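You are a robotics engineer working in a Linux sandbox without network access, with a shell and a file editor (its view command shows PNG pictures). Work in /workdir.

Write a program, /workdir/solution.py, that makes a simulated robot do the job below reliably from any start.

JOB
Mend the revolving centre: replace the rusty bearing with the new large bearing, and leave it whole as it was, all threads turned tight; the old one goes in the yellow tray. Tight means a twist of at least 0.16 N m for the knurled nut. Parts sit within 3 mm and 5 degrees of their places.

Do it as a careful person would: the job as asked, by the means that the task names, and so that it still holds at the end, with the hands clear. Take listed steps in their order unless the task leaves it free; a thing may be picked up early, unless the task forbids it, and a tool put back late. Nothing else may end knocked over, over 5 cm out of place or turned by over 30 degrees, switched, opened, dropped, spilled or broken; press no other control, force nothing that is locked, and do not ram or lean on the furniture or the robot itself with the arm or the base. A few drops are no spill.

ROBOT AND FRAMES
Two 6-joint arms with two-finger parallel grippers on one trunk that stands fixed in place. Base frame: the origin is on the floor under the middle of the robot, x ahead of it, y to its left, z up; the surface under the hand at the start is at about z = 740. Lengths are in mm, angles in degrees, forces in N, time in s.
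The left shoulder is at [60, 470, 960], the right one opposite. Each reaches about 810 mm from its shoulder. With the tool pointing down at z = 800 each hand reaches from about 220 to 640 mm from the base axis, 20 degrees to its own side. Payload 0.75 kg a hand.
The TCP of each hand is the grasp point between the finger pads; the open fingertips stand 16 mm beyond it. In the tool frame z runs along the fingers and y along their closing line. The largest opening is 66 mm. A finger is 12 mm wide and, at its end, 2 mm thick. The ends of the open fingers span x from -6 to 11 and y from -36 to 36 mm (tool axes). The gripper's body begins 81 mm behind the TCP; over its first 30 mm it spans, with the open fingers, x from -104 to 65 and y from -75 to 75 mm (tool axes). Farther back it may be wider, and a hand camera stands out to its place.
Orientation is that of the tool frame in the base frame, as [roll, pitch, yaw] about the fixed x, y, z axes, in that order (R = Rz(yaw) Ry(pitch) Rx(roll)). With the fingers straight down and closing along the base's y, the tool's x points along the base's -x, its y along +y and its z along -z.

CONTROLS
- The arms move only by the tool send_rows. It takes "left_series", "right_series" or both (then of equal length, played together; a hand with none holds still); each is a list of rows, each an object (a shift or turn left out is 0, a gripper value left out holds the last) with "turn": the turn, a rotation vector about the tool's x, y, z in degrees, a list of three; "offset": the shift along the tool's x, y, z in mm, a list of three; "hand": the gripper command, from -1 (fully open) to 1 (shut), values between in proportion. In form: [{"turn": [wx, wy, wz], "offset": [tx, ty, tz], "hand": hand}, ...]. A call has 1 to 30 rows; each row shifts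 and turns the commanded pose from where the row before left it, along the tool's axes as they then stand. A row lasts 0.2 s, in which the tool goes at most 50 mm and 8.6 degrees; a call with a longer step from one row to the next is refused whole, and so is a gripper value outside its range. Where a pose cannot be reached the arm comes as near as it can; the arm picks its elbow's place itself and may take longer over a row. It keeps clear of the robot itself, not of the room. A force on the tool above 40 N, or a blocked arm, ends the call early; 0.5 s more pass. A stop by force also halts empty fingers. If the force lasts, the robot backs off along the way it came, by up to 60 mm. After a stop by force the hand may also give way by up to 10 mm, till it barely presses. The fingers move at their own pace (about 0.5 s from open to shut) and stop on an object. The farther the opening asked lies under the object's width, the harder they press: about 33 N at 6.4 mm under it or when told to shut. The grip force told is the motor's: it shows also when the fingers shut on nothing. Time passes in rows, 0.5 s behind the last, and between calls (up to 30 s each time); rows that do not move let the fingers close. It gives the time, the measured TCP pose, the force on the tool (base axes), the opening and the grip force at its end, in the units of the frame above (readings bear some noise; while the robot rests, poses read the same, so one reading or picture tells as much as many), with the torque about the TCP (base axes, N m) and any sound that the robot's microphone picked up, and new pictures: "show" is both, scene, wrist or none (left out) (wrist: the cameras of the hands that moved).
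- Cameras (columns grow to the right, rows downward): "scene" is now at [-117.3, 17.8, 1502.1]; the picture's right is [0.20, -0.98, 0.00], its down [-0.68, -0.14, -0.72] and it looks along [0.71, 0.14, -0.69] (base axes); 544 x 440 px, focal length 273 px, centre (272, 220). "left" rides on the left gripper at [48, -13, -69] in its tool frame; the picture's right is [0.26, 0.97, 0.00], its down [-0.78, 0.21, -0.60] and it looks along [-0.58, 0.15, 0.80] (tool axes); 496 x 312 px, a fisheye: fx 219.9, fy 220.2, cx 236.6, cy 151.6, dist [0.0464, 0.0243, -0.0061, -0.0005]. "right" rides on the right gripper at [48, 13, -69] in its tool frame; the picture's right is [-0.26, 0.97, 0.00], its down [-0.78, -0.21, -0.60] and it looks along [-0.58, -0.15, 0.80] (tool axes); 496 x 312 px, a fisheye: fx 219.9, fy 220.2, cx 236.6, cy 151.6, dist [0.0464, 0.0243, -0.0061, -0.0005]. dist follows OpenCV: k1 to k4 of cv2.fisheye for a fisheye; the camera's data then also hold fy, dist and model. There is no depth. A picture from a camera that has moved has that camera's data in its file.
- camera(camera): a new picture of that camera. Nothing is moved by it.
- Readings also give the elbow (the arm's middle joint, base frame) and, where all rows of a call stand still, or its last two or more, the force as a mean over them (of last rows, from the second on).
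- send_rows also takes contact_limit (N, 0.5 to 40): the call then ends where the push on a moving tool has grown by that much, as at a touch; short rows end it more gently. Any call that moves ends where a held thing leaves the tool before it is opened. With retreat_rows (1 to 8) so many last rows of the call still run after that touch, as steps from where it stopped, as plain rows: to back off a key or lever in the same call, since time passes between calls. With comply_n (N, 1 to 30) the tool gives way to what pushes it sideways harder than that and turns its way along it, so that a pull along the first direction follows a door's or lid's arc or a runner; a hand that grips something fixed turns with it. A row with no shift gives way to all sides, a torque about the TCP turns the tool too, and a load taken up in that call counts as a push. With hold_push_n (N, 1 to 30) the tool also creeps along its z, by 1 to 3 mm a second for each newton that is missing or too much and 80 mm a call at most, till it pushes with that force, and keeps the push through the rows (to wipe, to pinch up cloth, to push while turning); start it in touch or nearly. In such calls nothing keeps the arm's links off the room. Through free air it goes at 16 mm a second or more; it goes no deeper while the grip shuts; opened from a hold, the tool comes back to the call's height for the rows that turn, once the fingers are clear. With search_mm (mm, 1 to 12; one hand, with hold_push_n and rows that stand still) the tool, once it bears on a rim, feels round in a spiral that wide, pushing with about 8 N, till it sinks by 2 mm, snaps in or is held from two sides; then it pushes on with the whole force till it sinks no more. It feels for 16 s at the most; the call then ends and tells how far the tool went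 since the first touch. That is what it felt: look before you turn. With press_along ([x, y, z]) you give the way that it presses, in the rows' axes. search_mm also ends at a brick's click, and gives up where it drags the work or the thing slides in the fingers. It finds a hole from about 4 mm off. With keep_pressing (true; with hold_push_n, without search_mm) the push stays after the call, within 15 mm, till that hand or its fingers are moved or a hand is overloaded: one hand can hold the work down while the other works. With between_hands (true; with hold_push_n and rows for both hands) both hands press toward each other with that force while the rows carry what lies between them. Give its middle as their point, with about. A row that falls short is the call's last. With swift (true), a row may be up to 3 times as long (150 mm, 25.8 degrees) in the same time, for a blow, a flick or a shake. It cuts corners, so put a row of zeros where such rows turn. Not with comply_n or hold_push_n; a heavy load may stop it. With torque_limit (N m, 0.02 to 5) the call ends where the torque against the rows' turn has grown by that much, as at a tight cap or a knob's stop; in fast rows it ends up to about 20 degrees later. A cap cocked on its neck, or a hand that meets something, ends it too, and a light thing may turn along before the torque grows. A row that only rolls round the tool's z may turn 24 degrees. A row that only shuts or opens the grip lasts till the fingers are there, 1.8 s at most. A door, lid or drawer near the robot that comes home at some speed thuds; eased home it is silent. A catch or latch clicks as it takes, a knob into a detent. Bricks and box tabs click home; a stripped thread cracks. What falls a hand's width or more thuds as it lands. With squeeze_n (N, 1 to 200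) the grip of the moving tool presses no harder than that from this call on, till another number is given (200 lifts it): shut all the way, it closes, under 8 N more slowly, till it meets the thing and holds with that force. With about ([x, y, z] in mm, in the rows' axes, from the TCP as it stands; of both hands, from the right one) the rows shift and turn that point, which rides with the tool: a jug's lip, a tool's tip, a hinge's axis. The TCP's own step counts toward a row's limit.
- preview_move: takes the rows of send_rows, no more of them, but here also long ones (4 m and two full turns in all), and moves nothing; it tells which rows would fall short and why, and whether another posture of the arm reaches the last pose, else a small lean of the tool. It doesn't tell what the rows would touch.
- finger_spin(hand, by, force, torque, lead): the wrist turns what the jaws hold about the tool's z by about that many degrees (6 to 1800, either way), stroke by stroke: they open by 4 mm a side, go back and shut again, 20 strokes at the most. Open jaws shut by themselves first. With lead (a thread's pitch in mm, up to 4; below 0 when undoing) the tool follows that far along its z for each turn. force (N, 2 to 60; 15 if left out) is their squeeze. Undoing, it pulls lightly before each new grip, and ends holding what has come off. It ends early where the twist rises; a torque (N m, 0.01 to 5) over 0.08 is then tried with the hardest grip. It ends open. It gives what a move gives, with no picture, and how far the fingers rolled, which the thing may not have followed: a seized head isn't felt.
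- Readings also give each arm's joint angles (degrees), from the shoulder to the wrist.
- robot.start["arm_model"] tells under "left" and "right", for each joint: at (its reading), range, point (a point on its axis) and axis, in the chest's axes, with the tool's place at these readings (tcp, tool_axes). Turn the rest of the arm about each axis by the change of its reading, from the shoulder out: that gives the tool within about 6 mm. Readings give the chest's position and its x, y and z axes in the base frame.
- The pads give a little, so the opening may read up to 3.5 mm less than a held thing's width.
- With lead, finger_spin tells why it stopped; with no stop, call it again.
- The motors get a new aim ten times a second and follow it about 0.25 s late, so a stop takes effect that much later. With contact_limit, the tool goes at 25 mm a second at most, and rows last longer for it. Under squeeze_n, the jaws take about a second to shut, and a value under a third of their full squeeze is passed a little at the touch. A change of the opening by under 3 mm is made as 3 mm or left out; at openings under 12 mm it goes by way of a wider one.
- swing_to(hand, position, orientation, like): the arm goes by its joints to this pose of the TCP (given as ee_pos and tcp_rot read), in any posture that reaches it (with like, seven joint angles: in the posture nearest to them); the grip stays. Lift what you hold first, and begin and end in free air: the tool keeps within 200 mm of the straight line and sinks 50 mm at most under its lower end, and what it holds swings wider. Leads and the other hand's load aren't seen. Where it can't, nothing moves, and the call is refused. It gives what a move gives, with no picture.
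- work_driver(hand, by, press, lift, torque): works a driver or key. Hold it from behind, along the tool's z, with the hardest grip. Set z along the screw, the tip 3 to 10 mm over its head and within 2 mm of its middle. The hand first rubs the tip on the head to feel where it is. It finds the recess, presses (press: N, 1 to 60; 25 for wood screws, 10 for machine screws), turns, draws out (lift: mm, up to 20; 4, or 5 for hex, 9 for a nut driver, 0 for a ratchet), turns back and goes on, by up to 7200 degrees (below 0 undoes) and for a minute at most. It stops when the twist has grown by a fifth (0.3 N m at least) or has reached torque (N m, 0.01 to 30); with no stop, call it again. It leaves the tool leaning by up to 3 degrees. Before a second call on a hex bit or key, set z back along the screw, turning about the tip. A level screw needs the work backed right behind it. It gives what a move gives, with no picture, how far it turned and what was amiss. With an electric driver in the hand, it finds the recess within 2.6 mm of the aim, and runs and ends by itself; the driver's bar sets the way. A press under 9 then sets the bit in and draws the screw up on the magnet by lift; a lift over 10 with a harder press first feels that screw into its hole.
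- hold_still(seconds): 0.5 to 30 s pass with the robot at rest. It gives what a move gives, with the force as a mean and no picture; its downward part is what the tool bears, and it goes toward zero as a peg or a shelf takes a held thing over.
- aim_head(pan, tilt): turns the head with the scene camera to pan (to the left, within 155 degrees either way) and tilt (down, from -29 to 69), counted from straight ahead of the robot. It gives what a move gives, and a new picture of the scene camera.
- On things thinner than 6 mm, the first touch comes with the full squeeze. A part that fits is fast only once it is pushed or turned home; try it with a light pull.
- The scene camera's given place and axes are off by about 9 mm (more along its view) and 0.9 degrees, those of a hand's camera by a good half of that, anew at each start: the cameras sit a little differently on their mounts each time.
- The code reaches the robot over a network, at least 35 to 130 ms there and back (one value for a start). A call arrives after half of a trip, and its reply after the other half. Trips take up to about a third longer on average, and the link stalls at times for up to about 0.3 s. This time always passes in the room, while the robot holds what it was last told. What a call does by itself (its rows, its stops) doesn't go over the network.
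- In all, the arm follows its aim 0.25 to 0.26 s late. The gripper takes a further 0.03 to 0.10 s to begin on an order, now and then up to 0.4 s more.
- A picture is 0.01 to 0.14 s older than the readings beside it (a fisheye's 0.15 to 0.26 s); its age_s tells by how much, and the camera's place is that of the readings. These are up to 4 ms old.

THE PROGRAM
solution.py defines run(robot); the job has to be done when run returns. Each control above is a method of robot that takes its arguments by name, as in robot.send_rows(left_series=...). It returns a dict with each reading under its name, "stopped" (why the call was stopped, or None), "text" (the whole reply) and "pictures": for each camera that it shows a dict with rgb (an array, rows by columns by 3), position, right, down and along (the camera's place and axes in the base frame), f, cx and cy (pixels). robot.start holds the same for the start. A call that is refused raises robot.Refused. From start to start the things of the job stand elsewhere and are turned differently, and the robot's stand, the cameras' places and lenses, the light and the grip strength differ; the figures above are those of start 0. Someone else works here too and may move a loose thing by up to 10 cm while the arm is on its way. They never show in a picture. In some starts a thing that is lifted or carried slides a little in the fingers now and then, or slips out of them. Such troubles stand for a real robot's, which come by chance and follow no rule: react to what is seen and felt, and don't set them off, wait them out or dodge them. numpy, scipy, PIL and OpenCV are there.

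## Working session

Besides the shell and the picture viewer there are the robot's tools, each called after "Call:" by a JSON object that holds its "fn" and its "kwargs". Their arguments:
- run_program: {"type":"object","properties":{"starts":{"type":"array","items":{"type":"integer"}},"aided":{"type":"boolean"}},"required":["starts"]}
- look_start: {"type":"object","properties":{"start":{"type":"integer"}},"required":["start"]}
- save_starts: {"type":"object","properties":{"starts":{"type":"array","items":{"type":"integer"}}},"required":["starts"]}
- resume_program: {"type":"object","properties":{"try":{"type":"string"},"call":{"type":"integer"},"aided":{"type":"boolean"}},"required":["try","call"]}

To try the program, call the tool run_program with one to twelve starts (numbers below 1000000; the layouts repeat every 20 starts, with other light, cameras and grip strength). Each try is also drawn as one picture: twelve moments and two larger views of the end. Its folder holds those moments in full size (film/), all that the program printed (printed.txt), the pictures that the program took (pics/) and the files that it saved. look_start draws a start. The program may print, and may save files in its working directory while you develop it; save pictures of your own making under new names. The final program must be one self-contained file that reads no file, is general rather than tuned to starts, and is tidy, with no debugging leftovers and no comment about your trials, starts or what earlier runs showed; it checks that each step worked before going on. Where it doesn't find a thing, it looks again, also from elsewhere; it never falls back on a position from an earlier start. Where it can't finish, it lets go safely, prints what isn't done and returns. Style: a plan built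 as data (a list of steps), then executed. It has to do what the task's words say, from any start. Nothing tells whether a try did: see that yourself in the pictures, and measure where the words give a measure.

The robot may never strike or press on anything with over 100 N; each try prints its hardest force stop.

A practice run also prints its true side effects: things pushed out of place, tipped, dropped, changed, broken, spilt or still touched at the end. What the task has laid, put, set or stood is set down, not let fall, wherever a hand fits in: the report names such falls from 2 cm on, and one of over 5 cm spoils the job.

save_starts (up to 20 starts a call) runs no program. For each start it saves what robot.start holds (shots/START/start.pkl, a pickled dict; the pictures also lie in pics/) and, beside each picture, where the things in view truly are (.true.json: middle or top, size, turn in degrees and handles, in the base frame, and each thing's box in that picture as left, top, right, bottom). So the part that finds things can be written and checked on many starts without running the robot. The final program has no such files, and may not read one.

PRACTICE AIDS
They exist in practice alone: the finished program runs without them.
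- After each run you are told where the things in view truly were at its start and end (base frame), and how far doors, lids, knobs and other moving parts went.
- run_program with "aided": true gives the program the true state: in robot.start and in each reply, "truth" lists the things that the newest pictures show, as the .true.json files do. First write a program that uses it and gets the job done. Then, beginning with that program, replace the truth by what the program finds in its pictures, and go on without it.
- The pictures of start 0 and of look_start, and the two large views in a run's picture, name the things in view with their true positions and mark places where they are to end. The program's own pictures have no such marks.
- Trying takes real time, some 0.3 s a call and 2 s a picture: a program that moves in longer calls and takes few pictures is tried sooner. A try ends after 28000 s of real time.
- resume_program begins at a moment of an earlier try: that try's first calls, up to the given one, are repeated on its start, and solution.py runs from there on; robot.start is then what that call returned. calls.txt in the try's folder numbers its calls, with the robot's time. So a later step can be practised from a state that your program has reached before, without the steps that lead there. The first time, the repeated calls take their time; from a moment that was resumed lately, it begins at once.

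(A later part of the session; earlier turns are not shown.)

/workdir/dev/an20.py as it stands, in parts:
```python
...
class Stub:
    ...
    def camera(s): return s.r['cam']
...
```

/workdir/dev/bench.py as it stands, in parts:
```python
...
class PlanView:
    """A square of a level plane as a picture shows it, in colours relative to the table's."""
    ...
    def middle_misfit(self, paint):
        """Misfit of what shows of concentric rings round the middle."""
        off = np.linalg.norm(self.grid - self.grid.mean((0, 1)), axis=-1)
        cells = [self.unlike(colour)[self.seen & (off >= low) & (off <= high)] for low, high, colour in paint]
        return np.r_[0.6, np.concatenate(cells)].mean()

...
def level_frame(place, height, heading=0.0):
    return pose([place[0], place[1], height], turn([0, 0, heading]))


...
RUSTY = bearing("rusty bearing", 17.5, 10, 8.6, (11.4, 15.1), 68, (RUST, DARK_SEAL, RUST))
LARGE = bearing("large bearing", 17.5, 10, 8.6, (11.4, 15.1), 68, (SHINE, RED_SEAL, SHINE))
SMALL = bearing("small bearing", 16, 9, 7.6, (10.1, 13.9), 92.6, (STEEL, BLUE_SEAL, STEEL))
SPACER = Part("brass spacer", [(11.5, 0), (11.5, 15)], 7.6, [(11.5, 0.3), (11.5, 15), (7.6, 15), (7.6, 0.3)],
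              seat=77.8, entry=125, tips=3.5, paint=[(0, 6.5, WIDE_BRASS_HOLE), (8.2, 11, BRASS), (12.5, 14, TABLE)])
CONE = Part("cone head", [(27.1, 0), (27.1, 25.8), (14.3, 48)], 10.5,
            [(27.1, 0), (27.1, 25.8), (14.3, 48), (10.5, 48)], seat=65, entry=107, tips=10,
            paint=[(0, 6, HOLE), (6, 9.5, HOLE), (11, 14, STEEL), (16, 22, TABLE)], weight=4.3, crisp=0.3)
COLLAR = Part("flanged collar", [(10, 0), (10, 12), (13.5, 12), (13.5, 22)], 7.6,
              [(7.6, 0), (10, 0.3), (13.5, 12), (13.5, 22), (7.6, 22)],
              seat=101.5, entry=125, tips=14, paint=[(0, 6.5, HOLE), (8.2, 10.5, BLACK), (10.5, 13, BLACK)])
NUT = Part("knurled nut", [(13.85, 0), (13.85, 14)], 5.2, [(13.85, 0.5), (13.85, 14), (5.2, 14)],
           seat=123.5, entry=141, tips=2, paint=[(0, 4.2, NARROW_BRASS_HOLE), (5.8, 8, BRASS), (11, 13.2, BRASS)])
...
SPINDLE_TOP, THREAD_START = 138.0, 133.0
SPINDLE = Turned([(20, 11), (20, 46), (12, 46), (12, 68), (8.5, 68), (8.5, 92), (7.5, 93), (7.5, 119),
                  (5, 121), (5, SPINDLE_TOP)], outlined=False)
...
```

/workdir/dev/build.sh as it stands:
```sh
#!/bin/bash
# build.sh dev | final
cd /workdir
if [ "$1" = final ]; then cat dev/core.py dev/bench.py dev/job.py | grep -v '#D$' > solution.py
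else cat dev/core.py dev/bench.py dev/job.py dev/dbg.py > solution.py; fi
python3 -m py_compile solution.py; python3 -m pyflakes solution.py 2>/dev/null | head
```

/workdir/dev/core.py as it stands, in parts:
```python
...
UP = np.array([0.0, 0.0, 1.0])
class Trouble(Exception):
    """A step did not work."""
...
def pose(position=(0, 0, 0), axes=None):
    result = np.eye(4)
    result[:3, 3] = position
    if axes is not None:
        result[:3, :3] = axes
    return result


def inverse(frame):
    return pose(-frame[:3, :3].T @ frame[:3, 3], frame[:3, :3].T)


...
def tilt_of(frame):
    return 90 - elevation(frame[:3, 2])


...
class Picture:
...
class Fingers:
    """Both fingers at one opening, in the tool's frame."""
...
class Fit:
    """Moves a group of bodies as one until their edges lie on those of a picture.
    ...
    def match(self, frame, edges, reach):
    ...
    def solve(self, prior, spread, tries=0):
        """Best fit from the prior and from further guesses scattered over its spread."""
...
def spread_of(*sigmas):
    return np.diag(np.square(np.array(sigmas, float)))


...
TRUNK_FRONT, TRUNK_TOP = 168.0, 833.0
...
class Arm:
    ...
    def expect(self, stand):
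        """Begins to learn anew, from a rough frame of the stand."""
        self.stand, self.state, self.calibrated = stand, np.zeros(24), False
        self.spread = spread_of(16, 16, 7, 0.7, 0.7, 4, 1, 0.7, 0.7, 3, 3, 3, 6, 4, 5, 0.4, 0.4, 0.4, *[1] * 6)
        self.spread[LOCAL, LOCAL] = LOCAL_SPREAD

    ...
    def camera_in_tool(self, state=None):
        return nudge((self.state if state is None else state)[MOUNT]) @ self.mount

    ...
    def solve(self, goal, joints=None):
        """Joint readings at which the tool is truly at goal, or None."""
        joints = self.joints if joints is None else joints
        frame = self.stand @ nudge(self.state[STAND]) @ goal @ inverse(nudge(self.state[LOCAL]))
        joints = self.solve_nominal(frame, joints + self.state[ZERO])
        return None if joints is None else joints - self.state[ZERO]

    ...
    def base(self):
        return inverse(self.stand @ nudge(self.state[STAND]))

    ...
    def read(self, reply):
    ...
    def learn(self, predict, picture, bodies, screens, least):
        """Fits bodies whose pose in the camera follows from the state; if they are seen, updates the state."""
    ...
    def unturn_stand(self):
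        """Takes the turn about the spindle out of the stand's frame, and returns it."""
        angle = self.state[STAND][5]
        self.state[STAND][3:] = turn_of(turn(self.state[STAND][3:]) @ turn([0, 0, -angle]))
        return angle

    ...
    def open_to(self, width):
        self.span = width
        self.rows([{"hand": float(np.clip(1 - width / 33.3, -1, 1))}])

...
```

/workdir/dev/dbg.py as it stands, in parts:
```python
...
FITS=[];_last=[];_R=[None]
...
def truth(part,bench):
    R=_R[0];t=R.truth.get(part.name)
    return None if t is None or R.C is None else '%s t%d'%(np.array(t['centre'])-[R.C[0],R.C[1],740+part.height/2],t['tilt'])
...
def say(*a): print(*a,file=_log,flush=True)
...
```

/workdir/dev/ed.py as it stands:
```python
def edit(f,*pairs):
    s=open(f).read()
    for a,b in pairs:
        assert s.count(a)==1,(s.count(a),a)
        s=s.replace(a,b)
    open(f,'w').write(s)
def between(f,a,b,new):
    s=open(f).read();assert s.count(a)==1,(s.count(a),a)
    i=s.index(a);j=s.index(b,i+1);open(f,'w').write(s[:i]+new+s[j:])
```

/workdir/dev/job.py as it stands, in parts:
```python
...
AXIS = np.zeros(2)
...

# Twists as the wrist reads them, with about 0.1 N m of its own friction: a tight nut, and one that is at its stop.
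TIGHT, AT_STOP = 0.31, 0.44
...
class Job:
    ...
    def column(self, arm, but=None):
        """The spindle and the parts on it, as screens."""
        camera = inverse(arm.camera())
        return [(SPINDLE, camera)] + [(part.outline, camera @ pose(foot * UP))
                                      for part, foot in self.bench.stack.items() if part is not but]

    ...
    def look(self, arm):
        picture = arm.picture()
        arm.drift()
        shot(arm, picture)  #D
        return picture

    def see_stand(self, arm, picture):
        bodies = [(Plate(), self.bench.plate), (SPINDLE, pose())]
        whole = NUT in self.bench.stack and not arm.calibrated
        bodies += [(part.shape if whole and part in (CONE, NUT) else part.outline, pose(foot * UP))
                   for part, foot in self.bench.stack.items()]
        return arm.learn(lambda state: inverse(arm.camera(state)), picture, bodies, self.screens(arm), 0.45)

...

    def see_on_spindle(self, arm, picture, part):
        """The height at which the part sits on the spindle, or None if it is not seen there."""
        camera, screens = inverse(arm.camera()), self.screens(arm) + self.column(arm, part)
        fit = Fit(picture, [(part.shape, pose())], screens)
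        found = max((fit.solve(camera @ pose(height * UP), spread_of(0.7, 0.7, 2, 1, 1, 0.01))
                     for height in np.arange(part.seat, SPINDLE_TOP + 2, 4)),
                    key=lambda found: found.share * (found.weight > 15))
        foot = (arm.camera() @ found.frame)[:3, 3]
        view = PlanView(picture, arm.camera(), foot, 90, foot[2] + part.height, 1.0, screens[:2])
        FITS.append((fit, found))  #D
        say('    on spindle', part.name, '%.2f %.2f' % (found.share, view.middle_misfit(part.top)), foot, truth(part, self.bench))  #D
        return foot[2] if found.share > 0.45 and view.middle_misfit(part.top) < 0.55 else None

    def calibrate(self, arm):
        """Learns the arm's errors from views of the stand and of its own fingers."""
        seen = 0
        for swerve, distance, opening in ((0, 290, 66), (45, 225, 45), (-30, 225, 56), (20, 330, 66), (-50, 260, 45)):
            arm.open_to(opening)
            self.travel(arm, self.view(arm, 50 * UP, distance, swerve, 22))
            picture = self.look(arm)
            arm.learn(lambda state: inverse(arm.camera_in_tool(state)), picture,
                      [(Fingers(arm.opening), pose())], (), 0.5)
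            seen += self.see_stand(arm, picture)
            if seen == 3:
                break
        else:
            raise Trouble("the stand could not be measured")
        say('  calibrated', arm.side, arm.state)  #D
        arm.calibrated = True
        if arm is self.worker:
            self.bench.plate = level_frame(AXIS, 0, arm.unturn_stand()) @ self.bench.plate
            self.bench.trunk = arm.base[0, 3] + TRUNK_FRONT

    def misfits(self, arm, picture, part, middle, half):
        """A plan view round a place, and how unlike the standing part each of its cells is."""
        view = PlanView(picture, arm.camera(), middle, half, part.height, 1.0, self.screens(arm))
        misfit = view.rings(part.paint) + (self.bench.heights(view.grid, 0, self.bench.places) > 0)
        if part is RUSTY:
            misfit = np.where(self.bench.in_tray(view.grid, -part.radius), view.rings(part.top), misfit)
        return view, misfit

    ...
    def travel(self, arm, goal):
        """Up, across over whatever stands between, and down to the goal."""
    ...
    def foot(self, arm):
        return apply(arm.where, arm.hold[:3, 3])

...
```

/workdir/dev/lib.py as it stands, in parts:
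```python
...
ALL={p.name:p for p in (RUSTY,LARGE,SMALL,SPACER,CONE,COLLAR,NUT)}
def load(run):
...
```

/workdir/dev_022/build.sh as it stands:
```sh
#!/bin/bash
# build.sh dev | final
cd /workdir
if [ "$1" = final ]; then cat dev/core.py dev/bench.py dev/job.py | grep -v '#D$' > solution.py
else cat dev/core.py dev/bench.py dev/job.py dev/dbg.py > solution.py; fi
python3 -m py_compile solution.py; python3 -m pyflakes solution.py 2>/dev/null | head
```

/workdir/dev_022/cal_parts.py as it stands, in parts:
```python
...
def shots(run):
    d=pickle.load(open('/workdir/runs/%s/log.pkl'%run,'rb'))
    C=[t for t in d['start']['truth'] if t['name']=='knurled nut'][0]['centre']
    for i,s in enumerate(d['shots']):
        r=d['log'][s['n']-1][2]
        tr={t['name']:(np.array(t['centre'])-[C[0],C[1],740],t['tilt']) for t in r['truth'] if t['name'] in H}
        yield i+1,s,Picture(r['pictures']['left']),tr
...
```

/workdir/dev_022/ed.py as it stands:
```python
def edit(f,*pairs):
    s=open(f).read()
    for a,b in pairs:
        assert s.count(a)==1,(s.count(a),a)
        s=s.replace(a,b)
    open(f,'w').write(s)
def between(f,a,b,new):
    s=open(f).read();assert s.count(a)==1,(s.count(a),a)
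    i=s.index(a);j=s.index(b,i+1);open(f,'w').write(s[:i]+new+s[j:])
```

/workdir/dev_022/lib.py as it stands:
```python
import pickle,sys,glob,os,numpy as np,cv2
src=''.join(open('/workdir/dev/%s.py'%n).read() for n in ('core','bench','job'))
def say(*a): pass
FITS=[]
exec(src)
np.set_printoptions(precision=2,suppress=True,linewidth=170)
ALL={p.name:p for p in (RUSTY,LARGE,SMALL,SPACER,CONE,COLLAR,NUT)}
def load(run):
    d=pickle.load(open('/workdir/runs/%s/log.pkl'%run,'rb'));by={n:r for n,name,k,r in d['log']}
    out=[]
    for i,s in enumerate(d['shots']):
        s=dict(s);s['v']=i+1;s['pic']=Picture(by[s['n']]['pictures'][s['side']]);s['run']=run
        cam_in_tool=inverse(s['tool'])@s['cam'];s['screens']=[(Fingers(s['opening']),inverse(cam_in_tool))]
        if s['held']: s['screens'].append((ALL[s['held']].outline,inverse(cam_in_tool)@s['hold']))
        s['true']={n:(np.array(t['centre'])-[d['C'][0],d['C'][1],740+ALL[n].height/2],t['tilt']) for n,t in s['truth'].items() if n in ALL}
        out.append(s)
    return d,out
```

```bash
cd /workdir; cat > dev/an25.py <<'E'
exec(open('/workdir/dev/lib.py').read())
import re
cases=[]
ORDER=[RUSTY,SPACER,SMALL,CONE,COLLAR,NUT]
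for f in sorted(glob.glob('/workdir/runs/0[2-4]*/log.txt')):
    run=f.split('/')[-2]
    if int(run[:3])<21: continue
    v=None;want=[];step=''
    for l in open(f):
        m=re.match(r'   v(\d+) ',l)
        if m: v=int(m.group(1))
        m=re.match(r'    on spindle (\w+ \w+) (\S+) (\S+) \[(.*?)\] \[(.*?)\] t(\d+)',l)
        if m:
            t=np.array(m.group(5).split(),float);part=ALL[m.group(1)];tilt=int(m.group(6));tilt=min(tilt,180-tilt)
            on=np.hypot(*t[:2])<10
            odd=(not on) or tilt>3 or t[2]>part.seat+2
            if odd or (hash(run)%12==0): want.append((v,part.name,t,tilt,on,odd))
    if not want: continue
    try: d,shots=load(run)
    except Exception: continue
    for v,name,t,tilt,on,odd in want:
        s=shots[v-1];p=s['pic']
        cases.append(dict(run=run,v=v,name=name,t=t,tilt=tilt,on=on,odd=odd,cam=s['cam'],tool=s['tool'],opening=s['opening'],pic=dict(p.__dict__,rgb=None,smooth=p.smooth.astype(np.float16))))
pickle.dump(cases,open('/tmp/onsp.pkl','wb'));print(len(cases),sum(c['odd'] for c in cases))
E
python3 dev/an25.py
cat > dev/an26.py <<'E'
exec(open('/workdir/dev/lib.py').read())
cases=pickle.load(open('/tmp/onsp.pkl','rb'))
def pic(d):
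    p=Picture.__new__(Picture);p.__dict__.update(d);p.smooth=p.smooth.astype(np.float32);return p
BELOW={RUSTY:[],LARGE:[],SPACER:[LARGE],SMALL:[LARGE,SPACER],CONE:[LARGE,SPACER,SMALL],COLLAR:[LARGE,SPACER,SMALL,CONE],NUT:[LARGE,SPACER,SMALL,CONE,COLLAR]}
NEXT={RUSTY:SPACER,LARGE:SPACER,SPACER:SMALL,SMALL:CONE,CONE:COLLAR,COLLAR:NUT}
def see(c,part,tilt,tries=0):
    picture=pic(c['pic']);cam=c['cam'];camera=inverse(cam)
    screens=[(Fingers(c['opening']),camera@c['tool']),(SPINDLE,camera)]+[(p.outline,camera@pose(p.seat*UP)) for p in BELOW[part]]
    fit=Fit(picture,[(part.shape,pose())],screens)
    fs=[fit.solve(camera@pose(h*UP),spread_of(.7,.7,2,t,t,.01),tries*(t>1)) for h in np.arange(part.seat,SPINDLE_TOP+2,4) for t in [tilt if h>part.seat else 1]]
    found=max(fs,key=lambda f:f.share*(f.weight>15))
    fr=cam@found.frame;foot=fr[:3,3]
    view=PlanView(picture,cam,foot,90,foot[2]+part.height,1.0,screens[:2])
    return found.share,view.middle_misfit(part.top),foot[2],tilt_of(fr)
if __name__=='__main__':
    if sys.argv[1]=='odd':
        for c in cases:
            if c['odd']:
                part=ALL[c['name']]
                print(c['run'],c['v'],c['name'][:6],'on' if c['on'] else 'OFF','%.0f t%d'%(c['t'][2],c['tilt']),*['| %.2f %.2f %.0f t%.0f'%see(c,part,t,k) for t,k in ((1,0),(8,0),(8,2))])
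    else:
        P,N=[],[]
        for c in cases:
            if not c['odd']:
                part=ALL[c['name']]
                P.append([np.array(see(c,part,t))-[0,0,c['t'][2],0] for t in (1,8)])
                if part in NEXT: N.append([see(c,NEXT[part],t) for t in (1,8)])
        for A in (np.array(P),np.array(N)):
            ok=(A[...,0]>.45)&(A[...,1]<.55);print(len(A),ok.sum(0),(np.abs(A[...,2])>2.5).sum(0));print(np.percentile(A,[0,5,50,95,100],axis=0).reshape(5,-1))
E
export OMP_NUM_THREADS=1 OPENBLAS_NUM_THREADS=1; (python3 dev/an26.py odd > /tmp/o1 & python3 dev/an26.py all > /tmp/o2; wait); cat /tmp/o1 /tmp/o2
```

```text
171 64
021_start51 53 cone h on 100 t19 | 0.34 0.15 85 t1 | 0.34 0.15 85 t2 | 0.77 0.32 101 t18
021_start52 47 cone h on 99 t20 | 0.29 0.80 62 t1 | 0.29 0.80 62 t1 | 0.79 0.37 101 t19
021_start54 24 small  on 118 t17 | 0.51 0.48 116 t0 | 0.62 0.49 120 t14 | 0.83 0.48 117 t17
021_start54 25 small  on 118 t17 | 0.51 0.48 116 t0 | 0.60 0.49 120 t14 | 0.85 0.47 117 t17
023_start80 31 rusty  on 75 t7 | 0.72 0.19 75 t1 | 0.79 0.26 74 t7 | 0.80 0.27 75 t8
023_start80 32 rusty  on 75 t7 | 0.76 0.19 75 t1 | 0.83 0.26 75 t7 | 0.83 0.28 76 t8
023_start80 50 large  on 73 t7 | 0.86 0.29 71 t1 | 0.90 0.41 72 t7 | 0.90 0.40 72 t7
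023_start80 51 large  on 73 t7 | 0.87 0.28 72 t1 | 0.90 0.37 72 t6 | 0.90 0.37 72 t6
023_start80 52 large  on 73 t7 | 0.87 0.28 72 t1 | 0.91 0.39 72 t6 | 0.91 0.39 72 t6
023_start81 55 small  on 118 t8 | 0.75 0.24 115 t1 | 0.81 0.28 116 t6 | 0.81 0.28 116 t6
023_start81 56 small  on 118 t8 | 0.76 0.24 115 t1 | 0.80 0.29 116 t6 | 0.81 0.29 116 t6
023_start81 57 small  on 118 t8 | 0.75 0.25 115 t1 | 0.81 0.29 116 t6 | 0.81 0.29 116 t6
023_start84 41 large  OFF 0 t0 | 0.29 0.83 68 t0 | 0.29 0.83 68 t0 | 0.31 0.76 98 t13
023_start89 30 rusty  on 72 t8 | 0.61 0.27 73 t1 | 0.70 0.32 71 t7 | 0.70 0.32 71 t7
023_start89 31 rusty  on 72 t8 | 0.62 0.31 76 t1 | 0.71 0.33 71 t7 | 0.71 0.33 71 t7
023_start90 32 rusty  on 75 t5 | 0.75 0.19 75 t1 | 0.79 0.22 74 t5 | 0.79 0.22 74 t5
023_start90 33 rusty  on 75 t5 | 0.73 0.20 74 t1 | 0.77 0.24 75 t5 | 0.77 0.22 73 t4
023_start91 57 large  on 74 t6 | 0.86 0.33 74 t1 | 0.87 0.38 74 t4 | 0.87 0.38 74 t4
023_start91 58 large  on 74 t6 | 0.86 0.33 73 t1 | 0.87 0.38 73 t4 | 0.87 0.38 73 t4
023_start91 59 large  on 74 t6 | 0.84 0.34 73 t1 | 0.86 0.38 73 t4 | 0.86 0.38 73 t4
028_start129 8 knurle on 126 t0 | 0.86 0.14 125 t0 | 0.86 0.14 125 t0 | 0.86 0.14 125 t0
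028_start129 12 knurle on 128 t0 | 0.86 0.14 127 t0 | 0.86 0.14 127 t1 | 0.86 0.14 127 t1
033_start142 30 rusty  on 73 t2 | 0.67 0.23 71 t0 | 0.67 0.23 71 t1 | 0.67 0.23 71 t1
033_start142 32 rusty  on 73 t2 | 0.66 0.24 71 t0 | 0.66 0.24 71 t1 | 0.66 0.24 71 t1
035_start201 23 small  on 118 t19 | 0.62 0.40 116 t0 | 0.62 0.40 116 t1 | 0.81 0.44 118 t13
035_start201 24 small  on 118 t19 | 0.59 0.40 117 t0 | 0.61 0.50 111 t10 | 0.79 0.43 117 t14
036_start212 68 knurle on 133 t0 | 0.90 0.19 133 t0 | 0.91 0.20 133 t1 | 0.91 0.20 133 t1
036_start212 69 knurle on 133 t0 | 0.92 0.38 132 t1 | 0.93 0.38 132 t2 | 0.93 0.38 132 t2
036_start214 43 large  on 72 t4 | 0.87 0.37 73 t1 | 0.92 0.46 73 t6 | 0.92 0.46 73 t6
036_start214 44 large  on 72 t4 | 0.87 0.40 73 t1 | 0.93 0.46 73 t6 | 0.93 0.46 73 t6
036_start214 45 large  on 72 t4 | 0.87 0.40 72 t1 | 0.90 0.43 73 t4 | 0.90 0.43 73 t4
036_start216 55 small  on 118 t19 | 0.57 0.46 110 t0 | 0.69 0.44 113 t14 | 0.76 0.44 117 t15
036_start216 56 small  on 118 t19 | 0.56 0.46 109 t0 | 0.57 0.48 110 t7 | 0.73 0.43 116 t14
036_start216 57 small  on 118 t19 | 0.58 0.45 109 t0 | 0.70 0.45 113 t14 | 0.75 0.45 117 t15
036_start216 58 small  on 106 t3 | 0.78 0.22 106 t0 | 0.79 0.25 105 t3 | 0.79 0.25 105 t3
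036_start216 59 small  on 106 t3 | 0.79 0.21 105 t0 | 0.79 0.23 105 t3 | 0.79 0.23 105 t3
036_start216 60 small  on 106 t3 | 0.80 0.22 106 t0 | 0.81 0.23 105 t2 | 0.81 0.23 105 t2
036_start217 15 knurle on 133 t0 | 0.86 0.13 132 t0 | 0.86 0.13 132 t0 | 0.86 0.13 132 t0
036_start217 16 knurle on 133 t0 | 0.86 0.11 133 t1 | 0.87 0.11 133 t1 | 0.87 0.11 133 t1
036_start217 18 knurle on 133 t0 | 0.86 0.15 132 t0 | 0.86 0.15 132 t0 | 0.86 0.15 132 t0
036_start217 19 knurle on 133 t0 | 0.89 0.13 132 t0 | 0.89 0.13 132 t1 | 0.89 0.13 132 t1
036_start218 311 flange on 111 t3 | 0.73 0.06 111 t0 | 0.74 0.08 111 t2 | 0.74 0.08 111 t2
036_start218 312 flange on 111 t3 | 0.75 0.06 111 t1 | 0.76 0.07 111 t2 | 0.76 0.08 111 t2
036_start218 313 flange on 111 t3 | 0.74 0.06 111 t1 | 0.75 0.07 111 t2 | 0.75 0.07 111 t2
036_start221 48 small  on 116 t16 | 0.53 0.43 116 t0 | 0.79 0.45 117 t16 | 0.79 0.44 116 t15
036_start221 49 small  on 116 t16 | 0.50 0.44 117 t0 | 0.58 0.47 121 t12 | 0.80 0.45 117 t15
036_start221 50 small  on 116 t16 | 0.49 0.44 116 t0 | 0.76 0.45 117 t15 | 0.77 0.44 116 t15
036_start221 55 cone h on 68 t0 | 0.75 0.17 68 t0 | 0.75 0.17 68 t0 | 0.75 0.16 68 t0
036_start221 56 cone h on 68 t0 | 0.74 0.15 68 t0 | 0.75 0.15 68 t0 | 0.75 0.15 68 t0
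036_start229 53 small  on 118 t18 | 0.66 0.32 107 t1 | 0.65 0.37 110 t7 | 0.79 0.42 115 t14
036_start229 54 small  on 118 t18 | 0.65 0.29 109 t1 | 0.67 0.36 110 t7 | 0.77 0.42 115 t15
036_start229 55 small  on 118 t18 | 0.64 0.35 114 t0 | 0.64 0.42 110 t9 | 0.77 0.41 114 t15
036_start229 56 small  on 96 t3 | 0.71 0.24 97 t1 | 0.75 0.27 96 t6 | 0.75 0.27 96 t6
036_start229 60 cone h on 68 t1 | 0.63 0.34 69 t1 | 0.63 0.36 69 t2 | 0.63 0.36 69 t2
036_start229 61 cone h on 68 t1 | 0.65 0.32 68 t1 | 0.65 0.34 69 t2 | 0.65 0.34 69 t2
036_start229 70 knurle on 133 t0 | 0.89 0.38 131 t1 | 0.90 0.38 132 t1 | 0.89 0.38 131 t1
041_start272 81 small  on 116 t12 | 0.44 0.35 115 t0 | 0.46 0.51 111 t6 | 0.69 0.42 118 t9
041_start272 82 small  on 116 t12 | 0.60 0.28 117 t1 | 0.60 0.48 113 t9 | 0.70 0.39 119 t8
041_start272 83 small  on 116 t12 | 0.60 0.30 117 t1 | 0.67 0.42 118 t9 | 0.68 0.43 118 t9
041_start272 84 small  on 116 t13 | 0.42 0.55 112 t0 | 0.46 0.49 112 t5 | 0.68 0.42 118 t10
041_start272 85 small  on 116 t13 | 0.42 0.55 112 t0 | 0.46 0.49 112 t5 | 0.67 0.43 118 t10
041_start272 86 small  on 116 t14 | 0.43 0.55 112 t0 | 0.45 0.52 112 t3 | 0.69 0.45 118 t10
041_start272 87 small  on 116 t14 | 0.43 0.56 112 t0 | 0.46 0.52 112 t4 | 0.68 0.47 119 t11
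041_start272 88 small  on 116 t14 | 0.43 0.56 112 t0 | 0.45 0.53 112 t4 | 0.68 0.45 118 t11
107 [107 107] [ 1 10]
[[ 0.5   0.08 -1.86  0.02  0.54  0.1  -1.86  0.02]
 [ 0.63  0.1  -1.43  0.09  0.62  0.12 -1.43  0.07]
 [ 0.8   0.2  -0.22  0.3   0.8   0.2  -0.18  0.39]
 [ 0.93  0.4   1.66  0.55  0.93  0.42  2.74  7.85]
 [ 0.96  0.42  2.52  1.32  0.96  0.43  4.21  9.81]]
88 [8 9] [88 88]
[[  0.22   0.44  64.11   0.     0.18   0.44  64.11   0.04]
 [  0.24   0.45  64.52   0.06   0.24   0.45  64.52   0.08]
 [  0.37   0.85  92.12   0.2    0.37   0.85  92.08   0.59]
 [  0.66   0.92 127.03   0.66   0.68   0.92 126.55   3.61]
 [  0.74   0.92 127.82   0.84   0.72   0.92 127.02   5.37]]
```

```bash
cd /workdir; cat > dev/an27.py <<'E'
exec(open('/workdir/dev/an26.py').read().split("if __name__")[0])
res=[]
for c in cases:
    if not c['odd']:
        part=ALL[c['name']]
        if sys.argv[1]=='pos': ask=part
        elif part in NEXT: ask=NEXT[part]
        else: continue
        a,b=see(c,ask,1),see(c,ask,8,2);res.append((c['run'],c['v'],ask.name,c['t'][2],a,b))
pickle.dump(res,open('/tmp/%s.pkl'%sys.argv[1],'wb'))
for n in ALL:
    A=np.array([np.r_[r[4],r[5],r[5][0]-r[4][0]] for r in res if r[2]==n])
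    if len(A): print(n,len(A),'\n',A.min(0),'\n',A.max(0))
if sys.argv[1]=='neg':
    for r in res:
        if any(x[0]>.45 and x[1]<.55 for x in r[4:]): print(r[:3],np.array(r[4]),np.array(r[5]))
E
export OMP_NUM_THREADS=1 OPENBLAS_NUM_THREADS=1; time (python3 dev/an27.py pos > /tmp/o1 & python3 dev/an27.py neg > /tmp/o2; wait); cat /tmp/o1 /tmp/o2
```

```text
rusty bearing 8 
 [ 0.63  0.19 66.77  0.04  0.63  0.19 66.77  0.04  0.  ] 
 [ 0.82  0.3  67.89  0.19  0.82  0.3  67.89  0.19  0.  ]
large bearing 8 
 [ 0.84  0.27 67.25  0.02  0.85  0.27 67.7   0.02  0.  ] 
 [ 0.89  0.37 68.13  0.28  0.89  0.37 69.54  3.62  0.01]
small bearing 17 
 [ 0.71  0.23 91.78  0.12  0.72  0.24 92.2   0.24  0.  ] 
 [ 0.84  0.37 93.52  0.44  0.86  0.43 95.1   9.5   0.05]
brass spacer 16 
 [ 0.77  0.34 76.8   0.16  0.77  0.34 76.8   0.16  0.  ] 
 [ 0.96  0.42 77.51  0.5   0.96  0.42 77.51  0.5   0.  ]
cone head 19 
 [ 0.67  0.15 65.36  0.13  0.67  0.15 65.36  0.13 -0.  ] 
 [ 0.82  0.21 67.83  0.62  0.82  0.21 67.84  0.69  0.  ]
flanged collar 20 
 [ 0.5   0.08 99.45  0.14  0.57  0.1  99.75  0.04 -0.04] 
 [  0.69   0.16 103.52   0.85   0.68   0.23 105.52  10.52   0.08]
knurled nut 19 
 [  0.81   0.12 122.27   0.03   0.81   0.12 122.27   0.03   0.  ] 
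 [  0.95   0.24 123.46   1.32   0.95   0.24 123.46   1.32   0.  ]
small bearing 16 
 [ 0.33  0.83 91.39  0.04  0.42  0.8  93.76 17.    0.05] 
 [  0.44   0.86  95.69   0.31   0.51   0.85 104.56  29.95   0.13]
brass spacer 16 
 [ 0.4   0.9  76.8   0.05  0.43  0.9  78.05  0.07 -0.03] 
 [ 0.74  0.92 85.9   0.28  0.72  0.92 86.17 19.52  0.1 ]
cone head 17 
 [ 0.22  0.49 64.11  0.18  0.3   0.44 66.75  6.86  0.05] 
 [ 0.3   0.56 69.06  0.84  0.38  0.54 88.38 15.87  0.12]
flanged collar 19 
 [ 0.39  0.44 99.67  0.12  0.42  0.45 99.67  0.12  0.  ] 
 [  0.54   0.5  104.79   0.6    0.57   0.69 122.83  17.92   0.12]
knurled nut 20 
 [  0.22   0.9  126.21   0.     0.27   0.89 123.73   2.     0.02] 
 [  0.3    0.91 127.82   0.28   0.47   0.91 133.32  23.61   0.18]
('021_start53', 19, 'flanged collar') [  0.45   0.45 101.03   0.32] [  0.53   0.51 108.59   7.12]
('027_start100', 47, 'flanged collar') [  0.47   0.46 101.01   0.4 ] [  0.47   0.46 101.01   0.4 ]
('027_start104', 60, 'flanged collar') [  0.39   0.47 100.67   0.3 ] [  0.5    0.52 105.19   5.87]
('027_start112', 50, 'flanged collar') [ 0.45  0.47 99.67  0.48] [ 0.45  0.47 99.67  0.48]
('030_start139', 55, 'flanged collar') [  0.5    0.45 100.07   0.28] [  0.5    0.45 100.07   0.28]
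('033_start131', 20, 'flanged collar') [  0.46   0.45 100.54   0.35] [  0.49   0.64 122.51  16.94]
('033_start131', 60, 'flanged collar') [  0.51   0.5  104.79   0.35] [  0.56   0.6  112.65  11.48]
('036_start224', 58, 'flanged collar') [  0.47   0.48 101.74   0.28] [  0.57   0.62 112.8   11.07]
('040_start362', 30, 'flanged collar') [  0.49   0.46 100.12   0.24] [  0.5    0.65 122.19  17.92]
('040_start362', 65, 'flanged collar') [ 0.54  0.46 99.73  0.6 ] [  0.54   0.57 109.64   8.94]
real	1m59.439s
user	3m17.893s
sys	0m9.991s
```

```bash
cd /workdir; cat > /tmp/e.py <<'E'
import sys; sys.path.insert(0,'/workdir/dev')
from ed import *
f='/workdir/dev/job.py'
between(f,'    def see_on_spindle(','    def misfits(','''    def see_on_spindle(self, arm, picture, part):
        """The height at which the part sits on the spindle, level or cocked, or None if it is not seen there."""
        camera, screens = inverse(arm.camera()), self.screens(arm) + self.column(arm, part)
        fit = Fit(picture, [(part.shape, pose())], screens)
        level, cocked = (max((fit.solve(camera @ pose(height * UP), spread_of(0.7, 0.7, 2, tilt, tilt, 0.01), tries)
                              for height in np.arange(part.seat, SPINDLE_TOP + 2, 4)),
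                             key=lambda found: found.share * (found.weight > 15)) for tilt, tries in ((1, 0), (8, 2)))
        found = cocked if cocked.share > level.share + 0.1 else level
        foot = (arm.camera() @ found.frame)[:3, 3]
        view = PlanView(picture, arm.camera(), foot, 90, foot[2] + part.height, 1.0, screens[:2])
        FITS.append((fit, found))  #D
        say('    on spindle', part.name, '%.2f %.2f' % (found.share, view.middle_misfit(part.top)), foot, truth(part, self.bench))  #D
        return foot[2] if found.share > max(0.4, view.middle_misfit(part.top) + 0.15) else None

    def see_fingers(self, arm, picture):
        return arm.learn(lambda state: inverse(arm.camera_in_tool(state)), picture,
                         [(Fingers(arm.opening), pose())], (), 0.72)

    def calibrate(self, arm):
        """Learns the arm's errors from three views of the stand and of its own fingers that agree."""
        seen = 0
        for swerve, distance, opening in 2 * STAND_VIEWS:
            arm.open_to(opening)
            self.travel(arm, self.view(arm, 50 * UP, distance, swerve, 22))
            picture = self.look(arm)
            if self.see_fingers(arm, picture):
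                seen += self.see_stand(arm, picture)
            else:
                say('  CALIBRATION RESET')  #D
                seen = 0
                arm.expect(arm.stand)
            if seen == 3:
                break
        else:
            raise Trouble("the stand could not be measured")
        say('  calibrated', arm.side, arm.state)  #D
        arm.calibrated = True
        if arm is self.worker:
            self.bench.plate = level_frame(AXIS, 0, arm.unturn_stand()) @ self.bench.plate
            self.bench.trunk = arm.base[0, 3] + TRUNK_FRONT

''')
edit(f,('''# Twists as the wrist reads them''','''# Views for calibrating an arm: the hand's swerve, the camera's distance and the fingers' opening.
STAND_VIEWS = [(0, 290, 50), (45, 225, 45), (-30, 225, 62), (20, 330, 56), (-50, 260, 45)]

# Twists as the wrist reads them'''))
E
python3 /tmp/e.py; bash dev/build.sh dev; grep -H 'on spindle' runs/0[2-4]*/log.txt | awk '{for(i=1;i<=NF;i++) if($i=="spindle"){n=$(i+1)" "$(i+2); d=$(i+3)-$(i+4); if(d<0.3) print $1,n,$(i+3),$(i+4),$NF}}' | grep -v '02[01]_' | head -40
```

```text
runs/022_start62/log.txt: rusty bearing 0.54 0.28 t0
runs/023_start84/log.txt: large bearing 0.29 0.83 t180
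runs/030_start129/log.txt: brass spacer 0.68 0.57 t0
runs/030_start129/log.txt: brass spacer 0.71 0.43 t0
runs/035_start201/log.txt: small bearing 0.62 0.41 t19
runs/035_start201/log.txt: small bearing 0.59 0.40 t19
runs/036_start214/log.txt: small bearing 0.40 0.84 None
runs/036_start216/log.txt: small bearing 0.58 0.47 t19
runs/036_start216/log.txt: small bearing 0.56 0.41 t19
runs/036_start216/log.txt: small bearing 0.57 0.45 t19
runs/036_start221/log.txt: small bearing 0.53 0.44 t16
runs/036_start221/log.txt: small bearing 0.50 0.44 t16
runs/036_start221/log.txt: small bearing 0.49 0.44 t16
runs/036_start229/log.txt: small bearing 0.64 0.35 t18
runs/041_start272/log.txt: small bearing 0.42 0.55 t13
runs/041_start272/log.txt: small bearing 0.42 0.55 t13
runs/041_start272/log.txt: small bearing 0.42 0.55 t14
runs/041_start272/log.txt: small bearing 0.43 0.56 t14
runs/041_start272/log.txt: small bearing 0.43 0.56 t14
```

```bash
cd /workdir; python3 dev/mock.py 20 21 29 2>&1 | tail -5; echo 500 > dev/faults.txt; ls dev/plan.txt; awk 'length>120 && !/#D$/' dev/job.py
```

```text
survey: the stand could not be measured
survey: the stand could not be measured
survey: the stand could not be measured
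not done: find the centre, the new bearing and the tray; unscrew the knurled nut; take off the flanged collar; take off the cone head; take off the small bearing; take off the brass spacer; put the rusty bearing in the tray; fit the new large bearing; put back the brass spacer; put back the small bearing; put back the cone head; put back the flanged collar; screw the knurled nut tight
29 t486 cpu5 elbow35 j5 86ls: cannot access 'dev/plan.txt': No such file or directory
```

Call:
{"fn": "run_program", "kwargs": {"starts": [272,277,278,279,280,281,282,283,284,285,286,287], "aided": true}}

```text
start 272: the program ran to its end; ended at 1052 s after 575 calls; force stops 0; side effects: none; picture: runs/042_start272/film.png
truly, at the start (base frame, mm): large bearing middle [552.0, 65.0, 745.0], turned -41.0 degrees; cone head middle [530.0, 190.0, 829.0], turned -90.0 degrees; flanged collar middle [530.0, 190.0, 852.0], turned -90.0 degrees; knurled nut middle [530.0, 190.0, 871.0], turned -90.0 degrees; scrap tray top [426.0, 53.0, 744.0], turned 6.0 degrees; yellow tray middle [426.0, 53.0, 752.0], turned 6.0 degrees
truly, at the end (base frame, mm): cone head middle [530.0, 190.0, 830.0], turned -87.0 degrees; flanged collar middle [530.0, 190.0, 853.0], turned -89.0 degrees; knurled nut middle [530.0, 190.0, 871.0], turned 12.0 degrees; rusty bearing middle [429.0, 53.0, 749.0], turned -105.0 degrees; scrap tray top [427.0, 53.0, 744.0], turned 6.0 degrees
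mount: the brass spacer has left the fingers
mount: the cone head has left the fingers

start 277: the program ran to its end; ended at 1058 s after 565 calls; force stops 0; side effects: none; picture: runs/042_start277/film.png
truly, at the start (base frame, mm): large bearing middle [376.0, 112.0, 745.0], turned 72.0 degrees; cone head middle [430.0, 40.0, 829.0], turned -90.0 degrees; knurled nut middle [430.0, 40.0, 871.0], turned -90.0 degrees; scrap tray top [381.0, -143.0, 744.0], turned -61.0 degrees; yellow tray middle [381.0, -143.0, 752.0], turned -61.0 degrees
truly, at the end (base frame, mm): cone head middle [430.0, 40.0, 830.0], turned -86.0 degrees; flanged collar middle [430.0, 40.0, 853.0], turned -90.0 degrees; knurled nut middle [430.0, 40.0, 871.0], turned 8.0 degrees; rusty bearing middle [380.0, -139.0, 749.0], turned -121.0 degrees; scrap tray top [381.0, -143.0, 744.0], turned -61.0 degrees; yellow tray middle [381.0, -143.0, 752.0], turned -61.0 degrees
remove: the flanged collar has left the fingers
mount: the cone head has left the fingers

start 278: the program ran to its end; ended at 1182 s after 621 calls; force stops 0; side effects: none; picture: runs/042_start278/film.png
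truly, at the start (base frame, mm): large bearing middle [518.0, 160.0, 745.0], turned 96.0 degrees; cone head middle [430.0, 190.0, 829.0], turned -90.0 degrees; flanged collar middle [430.0, 190.0, 852.0], turned -90.0 degrees; knurled nut middle [430.0, 190.0, 871.0], turned -90.0 degrees; scrap tray top [429.0, -72.0, 744.0], turned -129.0 degrees; yellow tray middle [429.0, -72.0, 752.0], turned -129.0 degrees
truly, at the end (base frame, mm): cone head middle [430.0, 190.0, 830.0], turned -92.0 degrees; flanged collar middle [430.0, 190.0, 853.0], turned -91.0 degrees; knurled nut middle [430.0, 190.0, 871.0], turned -26.0 degrees; rusty bearing middle [434.0, -71.0, 749.0], turned -136.0 degrees; scrap tray top [432.0, -74.0, 744.0], turned -129.0 degrees
mount: the small bearing is no longer where it was
mount: the cone head has left the fingers
fasten: the knurled nut has left the fingers
fasten: the knurled nut has left the fingers

start 279: the program ran to its end; ended at 1311 s after 703 calls; force stops 0; side effects: none; picture: runs/042_start279/film.png
truly, at the start (base frame, mm): large bearing middle [410.0, 7.0, 745.0], turned -116.0 degrees; cone head middle [480.0, 140.0, 829.0], turned -90.0 degrees; knurled nut middle [480.0, 140.0, 871.0], turned -90.0 degrees; scrap tray top [542.0, -119.0, 744.0], turned -69.0 degrees; yellow tray middle [542.0, -119.0, 752.0], turned -69.0 degrees
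truly, at the end (base frame, mm): cone head middle [480.0, 140.0, 830.0], turned -118.0 degrees; flanged collar middle [480.0, 140.0, 853.0], turned -91.0 degrees; knurled nut middle [480.0, 140.0, 871.0], turned 159.0 degrees; rusty bearing middle [543.0, -117.0, 749.0], turned -137.0 degrees; scrap tray top [542.0, -118.0, 744.0], turned -69.0 degrees
remove: the cone head has left the fingers
remove: the cone head has left the fingers
mount: the brass spacer has left the fingers
mount: the brass spacer has shifted in the fingers
mount: the cone head has left the fingers
recover: the cone head has left the fingers

start 280: the program ran to its end; ended at 1260 s after 686 calls; force stops 0; side effects: none; picture: runs/042_start280/film.png
truly, at the start (base frame, mm): large bearing middle [541.0, 14.0, 745.0], turned 93.0 degrees; cone head middle [530.0, 140.0, 829.0], turned -90.0 degrees; knurled nut middle [530.0, 140.0, 871.0], turned -90.0 degrees; scrap tray top [451.0, -113.0, 744.0], turned -55.0 degrees; yellow tray middle [451.0, -113.0, 752.0], turned -55.0 degrees
truly, at the end (base frame, mm): cone head middle [530.0, 140.0, 830.0], turned -90.0 degrees; flanged collar middle [530.0, 140.0, 853.0], turned -67.0 degrees; knurled nut middle [530.0, 140.0, 871.0], turned -61.0 degrees; rusty bearing middle [453.0, -112.0, 749.0], turned -130.0 degrees; scrap tray top [452.0, -113.0, 744.0], turned -55.0 degrees
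remove: the small bearing has left the fingers
mount: the large bearing has left the fingers
mount: the large bearing has left the fingers
fasten: the knurled nut has left the fingers

start 281: the program ran to its end; ended at 1094 s after 592 calls; force stops 0; side effects: none; picture: runs/042_start281/film.png
truly, at the start (base frame, mm): large bearing middle [531.0, 57.0, 745.0], turned 49.0 degrees; cone head middle [480.0, 140.0, 829.0], turned -90.0 degrees; flanged collar middle [480.0, 140.0, 852.0], turned -90.0 degrees; knurled nut middle [480.0, 140.0, 871.0], turned -90.0 degrees; scrap tray top [386.0, 19.0, 744.0], turned -157.0 degrees; yellow tray middle [386.0, 19.0, 752.0], turned -157.0 degrees
truly, at the end (base frame, mm): cone head middle [480.0, 140.0, 830.0], turned -91.0 degrees; flanged collar middle [480.0, 140.0, 853.0], turned -92.0 degrees; knurled nut middle [480.0, 140.0, 871.0], turned 157.0 degrees; rusty bearing middle [387.0, 19.0, 749.0], turned -107.0 degrees; scrap tray top [386.0, 19.0, 744.0], turned -157.0 degrees
remove: the flanged collar has left the fingers
mount: the large bearing has left the fingers
mount: the large bearing has left the fingers
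mount: the brass spacer has shifted in the fingers
mount: the brass spacer has left the fingers

start 282: the program ran to its end; ended at 1062 s after 573 calls; force stops 0; side effects: none; picture: runs/042_start282/film.png
truly, at the start (base frame, mm): large bearing middle [568.0, 31.0, 745.0], turned -21.0 degrees; cone head middle [480.0, 90.0, 829.0], turned -90.0 degrees; knurled nut middle [480.0, 90.0, 871.0], turned -90.0 degrees; scrap tray top [342.0, 26.0, 744.0], turned -27.0 degrees; yellow tray middle [342.0, 26.0, 752.0], turned -27.0 degrees
truly, at the end (base frame, mm): cone head middle [481.0, 90.0, 830.0], turned -90.0 degrees; flanged collar middle [480.0, 90.0, 853.0], turned -88.0 degrees; knurled nut middle [480.0, 90.0, 871.0], turned 92.0 degrees; rusty bearing middle [343.0, 26.0, 749.0], turned -106.0 degrees; scrap tray top [342.0, 26.0, 744.0], turned -27.0 degrees
remove: the brass spacer has left the fingers
mount: the brass spacer has left the fingers
mount: the flanged collar has left the fingers

start 283: the program ran to its end; ended at 1155 s after 631 calls; force stops 0; side effects: none; picture: runs/042_start283/film.png
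truly, at the start (base frame, mm): large bearing middle [481.0, 33.0, 745.0], turned -147.0 degrees; cone head middle [480.0, 140.0, 829.0], turned -90.0 degrees; knurled nut middle [480.0, 140.0, 871.0], turned -90.0 degrees; scrap tray top [328.0, -17.0, 744.0], turned 9.0 degrees; yellow tray middle [328.0, -17.0, 752.0], turned 9.0 degrees; leaflet middle [704.0, 113.0, 873.0], turned -106.0 degrees
truly, at the end (base frame, mm): cone head middle [480.0, 140.0, 830.0], turned -94.0 degrees; flanged collar middle [480.0, 140.0, 853.0], turned -118.0 degrees; knurled nut middle [480.0, 140.0, 871.0], turned 27.0 degrees; rusty bearing middle [329.0, -20.0, 749.0], turned -137.0 degrees; scrap tray top [328.0, -17.0, 744.0], turned 9.0 degrees
remove: the flanged collar has left the fingers
discard: the rusty bearing has left the fingers
mount: the arm was stopped: injected slip
recover: the large bearing has left the fingers
mount: the flanged collar has left the fingers

start 284: the program ran to its end; ended at 1221 s after 629 calls; force stops 0; side effects: none; picture: runs/042_start284/film.png
truly, at the start (base frame, mm): large bearing middle [364.0, 157.0, 745.0], turned -43.0 degrees; cone head middle [430.0, 140.0, 829.0], turned -90.0 degrees; flanged collar middle [430.0, 140.0, 852.0], turned -90.0 degrees; knurled nut middle [430.0, 140.0, 871.0], turned -90.0 degrees; scrap tray top [374.0, -47.0, 744.0], turned -109.0 degrees; yellow tray middle [374.0, -47.0, 752.0], turned -109.0 degrees
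truly, at the end (base frame, mm): cone head middle [430.0, 140.0, 830.0], turned -141.0 degrees; flanged collar middle [430.0, 140.0, 853.0], turned -90.0 degrees; knurled nut middle [430.0, 140.0, 871.0], turned 152.0 degrees; rusty bearing middle [376.0, -43.0, 749.0], turned -127.0 degrees; scrap tray top [374.0, -47.0, 744.0], turned -109.0 degrees
mount: the large bearing has left the fingers
mount: the cone head has left the fingers

start 285: the program ran to its end; ended at 1202 s after 657 calls; force stops 0; side effects: none; picture: runs/042_start285/film.png
truly, at the start (base frame, mm): large bearing middle [542.0, 16.0, 745.0], turned 157.0 degrees; cone head middle [480.0, 90.0, 829.0], turned -90.0 degrees; flanged collar middle [480.0, 90.0, 852.0], turned -90.0 degrees; knurled nut middle [480.0, 90.0, 871.0], turned -90.0 degrees; scrap tray top [333.0, -101.0, 744.0], turned 20.0 degrees; yellow tray middle [333.0, -101.0, 752.0], turned 20.0 degrees
truly, at the end (base frame, mm): cone head middle [480.0, 90.0, 830.0], turned -93.0 degrees; flanged collar middle [480.0, 90.0, 853.0], turned -99.0 degrees; knurled nut middle [480.0, 90.0, 871.0], turned 136.0 degrees; rusty bearing middle [334.0, -97.0, 749.0], turned -116.0 degrees; scrap tray top [333.0, -101.0, 744.0], turned 20.0 degrees; yellow tray middle [333.0, -101.0, 752.0], turned 20.0 degrees
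remove: the small bearing has left the fingers
discard: the rusty bearing has left the fingers
discard: the rusty bearing has left the fingers
mount: the large bearing has left the fingers
mount: the flanged collar has left the fingers
mount: the arm was stopped: injected slip
recover: the flanged collar has left the fingers

start 286: the program ran to its end; ended at 1273 s after 670 calls; force stops 0; side effects: none; picture: runs/042_start286/film.png
truly, at the start (base frame, mm): large bearing middle [373.0, 86.0, 745.0], turned -1.0 degrees; cone head middle [480.0, 90.0, 829.0], turned -90.0 degrees; knurled nut middle [480.0, 90.0, 871.0], turned -90.0 degrees; scrap tray top [494.0, -94.0, 744.0], turned -102.0 degrees; yellow tray middle [494.0, -94.0, 752.0], turned -102.0 degrees; leaflet middle [730.0, 26.0, 873.0], turned -106.0 degrees
truly, at the end (base frame, mm): cone head middle [480.0, 90.0, 830.0], turned -11.0 degrees; flanged collar middle [480.0, 90.0, 853.0], turned -96.0 degrees; knurled nut middle [480.0, 90.0, 871.0], turned -42.0 degrees; rusty bearing middle [498.0, -89.0, 749.0], turned -131.0 degrees; scrap tray top [494.0, -94.0, 744.0], turned -102.0 degrees
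remove: the knurled nut has left the fingers
mount: the cone head is no longer where it was
mount: the flanged collar has left the fingers

start 287: the program ran to its end; ended at 1074 s after 555 calls; force stops 0; side effects: none; picture: runs/042_start287/film.png
truly, at the start (base frame, mm): large bearing middle [392.0, 118.0, 745.0], turned -49.0 degrees; cone head middle [480.0, 90.0, 829.0], turned -90.0 degrees; knurled nut middle [480.0, 90.0, 871.0], turned -90.0 degrees; scrap tray top [367.0, -184.0, 744.0], turned -119.0 degrees; yellow tray middle [367.0, -184.0, 752.0], turned -119.0 degrees; leaflet middle [675.0, 175.0, 873.0], turned -81.0 degrees
truly, at the end (base frame, mm): cone head middle [480.0, 90.0, 830.0], turned -91.0 degrees; flanged collar middle [480.0, 90.0, 853.0], turned -90.0 degrees; knurled nut middle [480.0, 90.0, 871.0], turned 152.0 degrees; rusty bearing middle [367.0, -182.0, 749.0], turned -128.0 degrees; scrap tray top [367.0, -184.0, 744.0], turned -119.0 degrees; yellow tray middle [367.0, -184.0, 752.0], turned -119.0 degrees
```

```bash
cd /workdir; rm dev/faults.txt; grep -c 'CALIBRATION RESET' runs/042_*/log.txt | tr '\n' ' '; grep -h calibrated runs/042_start272/log.txt | cut -c1-170; grep -n 'learn\|see_stand' dev/mock.py; grep -H 'on spindle' runs/042*/log.txt | awk '{for(i=1;i<=NF;i++) if($i=="spindle"){d=$(i+3)-$(i+4); if(d<0.3) print}}' | cut -c1-150; grep -h 'turn 4 ' runs/042_start28[0-3]/log.txt | tail -8 | cut -c1-120
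```

```text
runs/042_start272/log.txt:0 runs/042_start277/log.txt:0 runs/042_start278/log.txt:0 runs/042_start279/log.txt:0 runs/042_start280/log.txt:0 runs/042_start281/log.txt:0 runs/042_start282/log.txt:0 runs/042_start283/log.txt:0 runs/042_start284/log.txt:0 runs/042_start285/log.txt:0 runs/042_start286/log.txt:0 runs/042_start287/log.txt:0   calibrated left [-21.2 -12.9  -0.7   0.2  -0.3  -1.4  -0.9  -0.   -0.2   5.5   0.1   1.2  -8.2   3.4   4.9  -0.4   0.2  -0.6   0.    0.1   0.2  -0.   -0.   -0. ]
36:Job.grasp=grasp;Job.see_stand=lambda *a,**k:True;Job.see_held=lambda *a,**k:True;Arm.learn=lambda *a:None;shot=lambda *a:None
runs/042_start279/log.txt:    on spindle cone head 0.27 0.53 [-0.2 -0.2 69.2] [-255.  -88.    0.] t120
runs/042_start280/log.txt:    on spindle large bearing 0.26 0.83 [ 0.2  0.4 67.9] [-73.  59.   0.] t180
runs/042_start280/log.txt:    on spindle knurled nut 0.40 0.91 [ -0.6   0.3 128.2] [-62.  33.   0.] t0
runs/042_start284/log.txt:    on spindle cone head 0.26 0.51 [-0.4  0.5 64.9] [-103.    2.    0.] t0
runs/042_start286/log.txt:    on spindle knurled nut 0.50 0.91 [ -0.6   0.6 121.1] [-89.  15.   5.] t23
    turn 4 [ -0.2  -0.3 123.9] 26.3 [ 4. -4.  5.] M 0.31 j6 -116.8 False
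    turn 4 [ -0.2  -0.2 123.9] 26.3 [ 3. -3.  4.] M 0.36 j6 -120.8 False
    turn 4 [ -0.3  -0.3 124.1] 26.3 [-4.  4. -4.] M 0.33 j6 -124.5 False
    turn 4 [  0.1  -0.1 123.9] 26.3 [ 2. -2.  4.] M 0.49 j6 -128.2 False
    turn 4 [ -0.2  -0.3 124. ] 26.2 [ 2. -1.  2.] M 0.32 j6 -118.7 False
    turn 4 [ -0.3  -0.3 124. ] 26.2 [-1. -0. -0.] M 0.36 j6 -122.9 False
    turn 4 [ -0.2  -0.3 124. ] 26.2 [-0. -0. -0.] M 0.34 j6 -126.9 False
    turn 4 [ -0.   -0.3 124. ] 26.5 [ 1. -0.  0.] M 0.57 j6 -130.5 False
```

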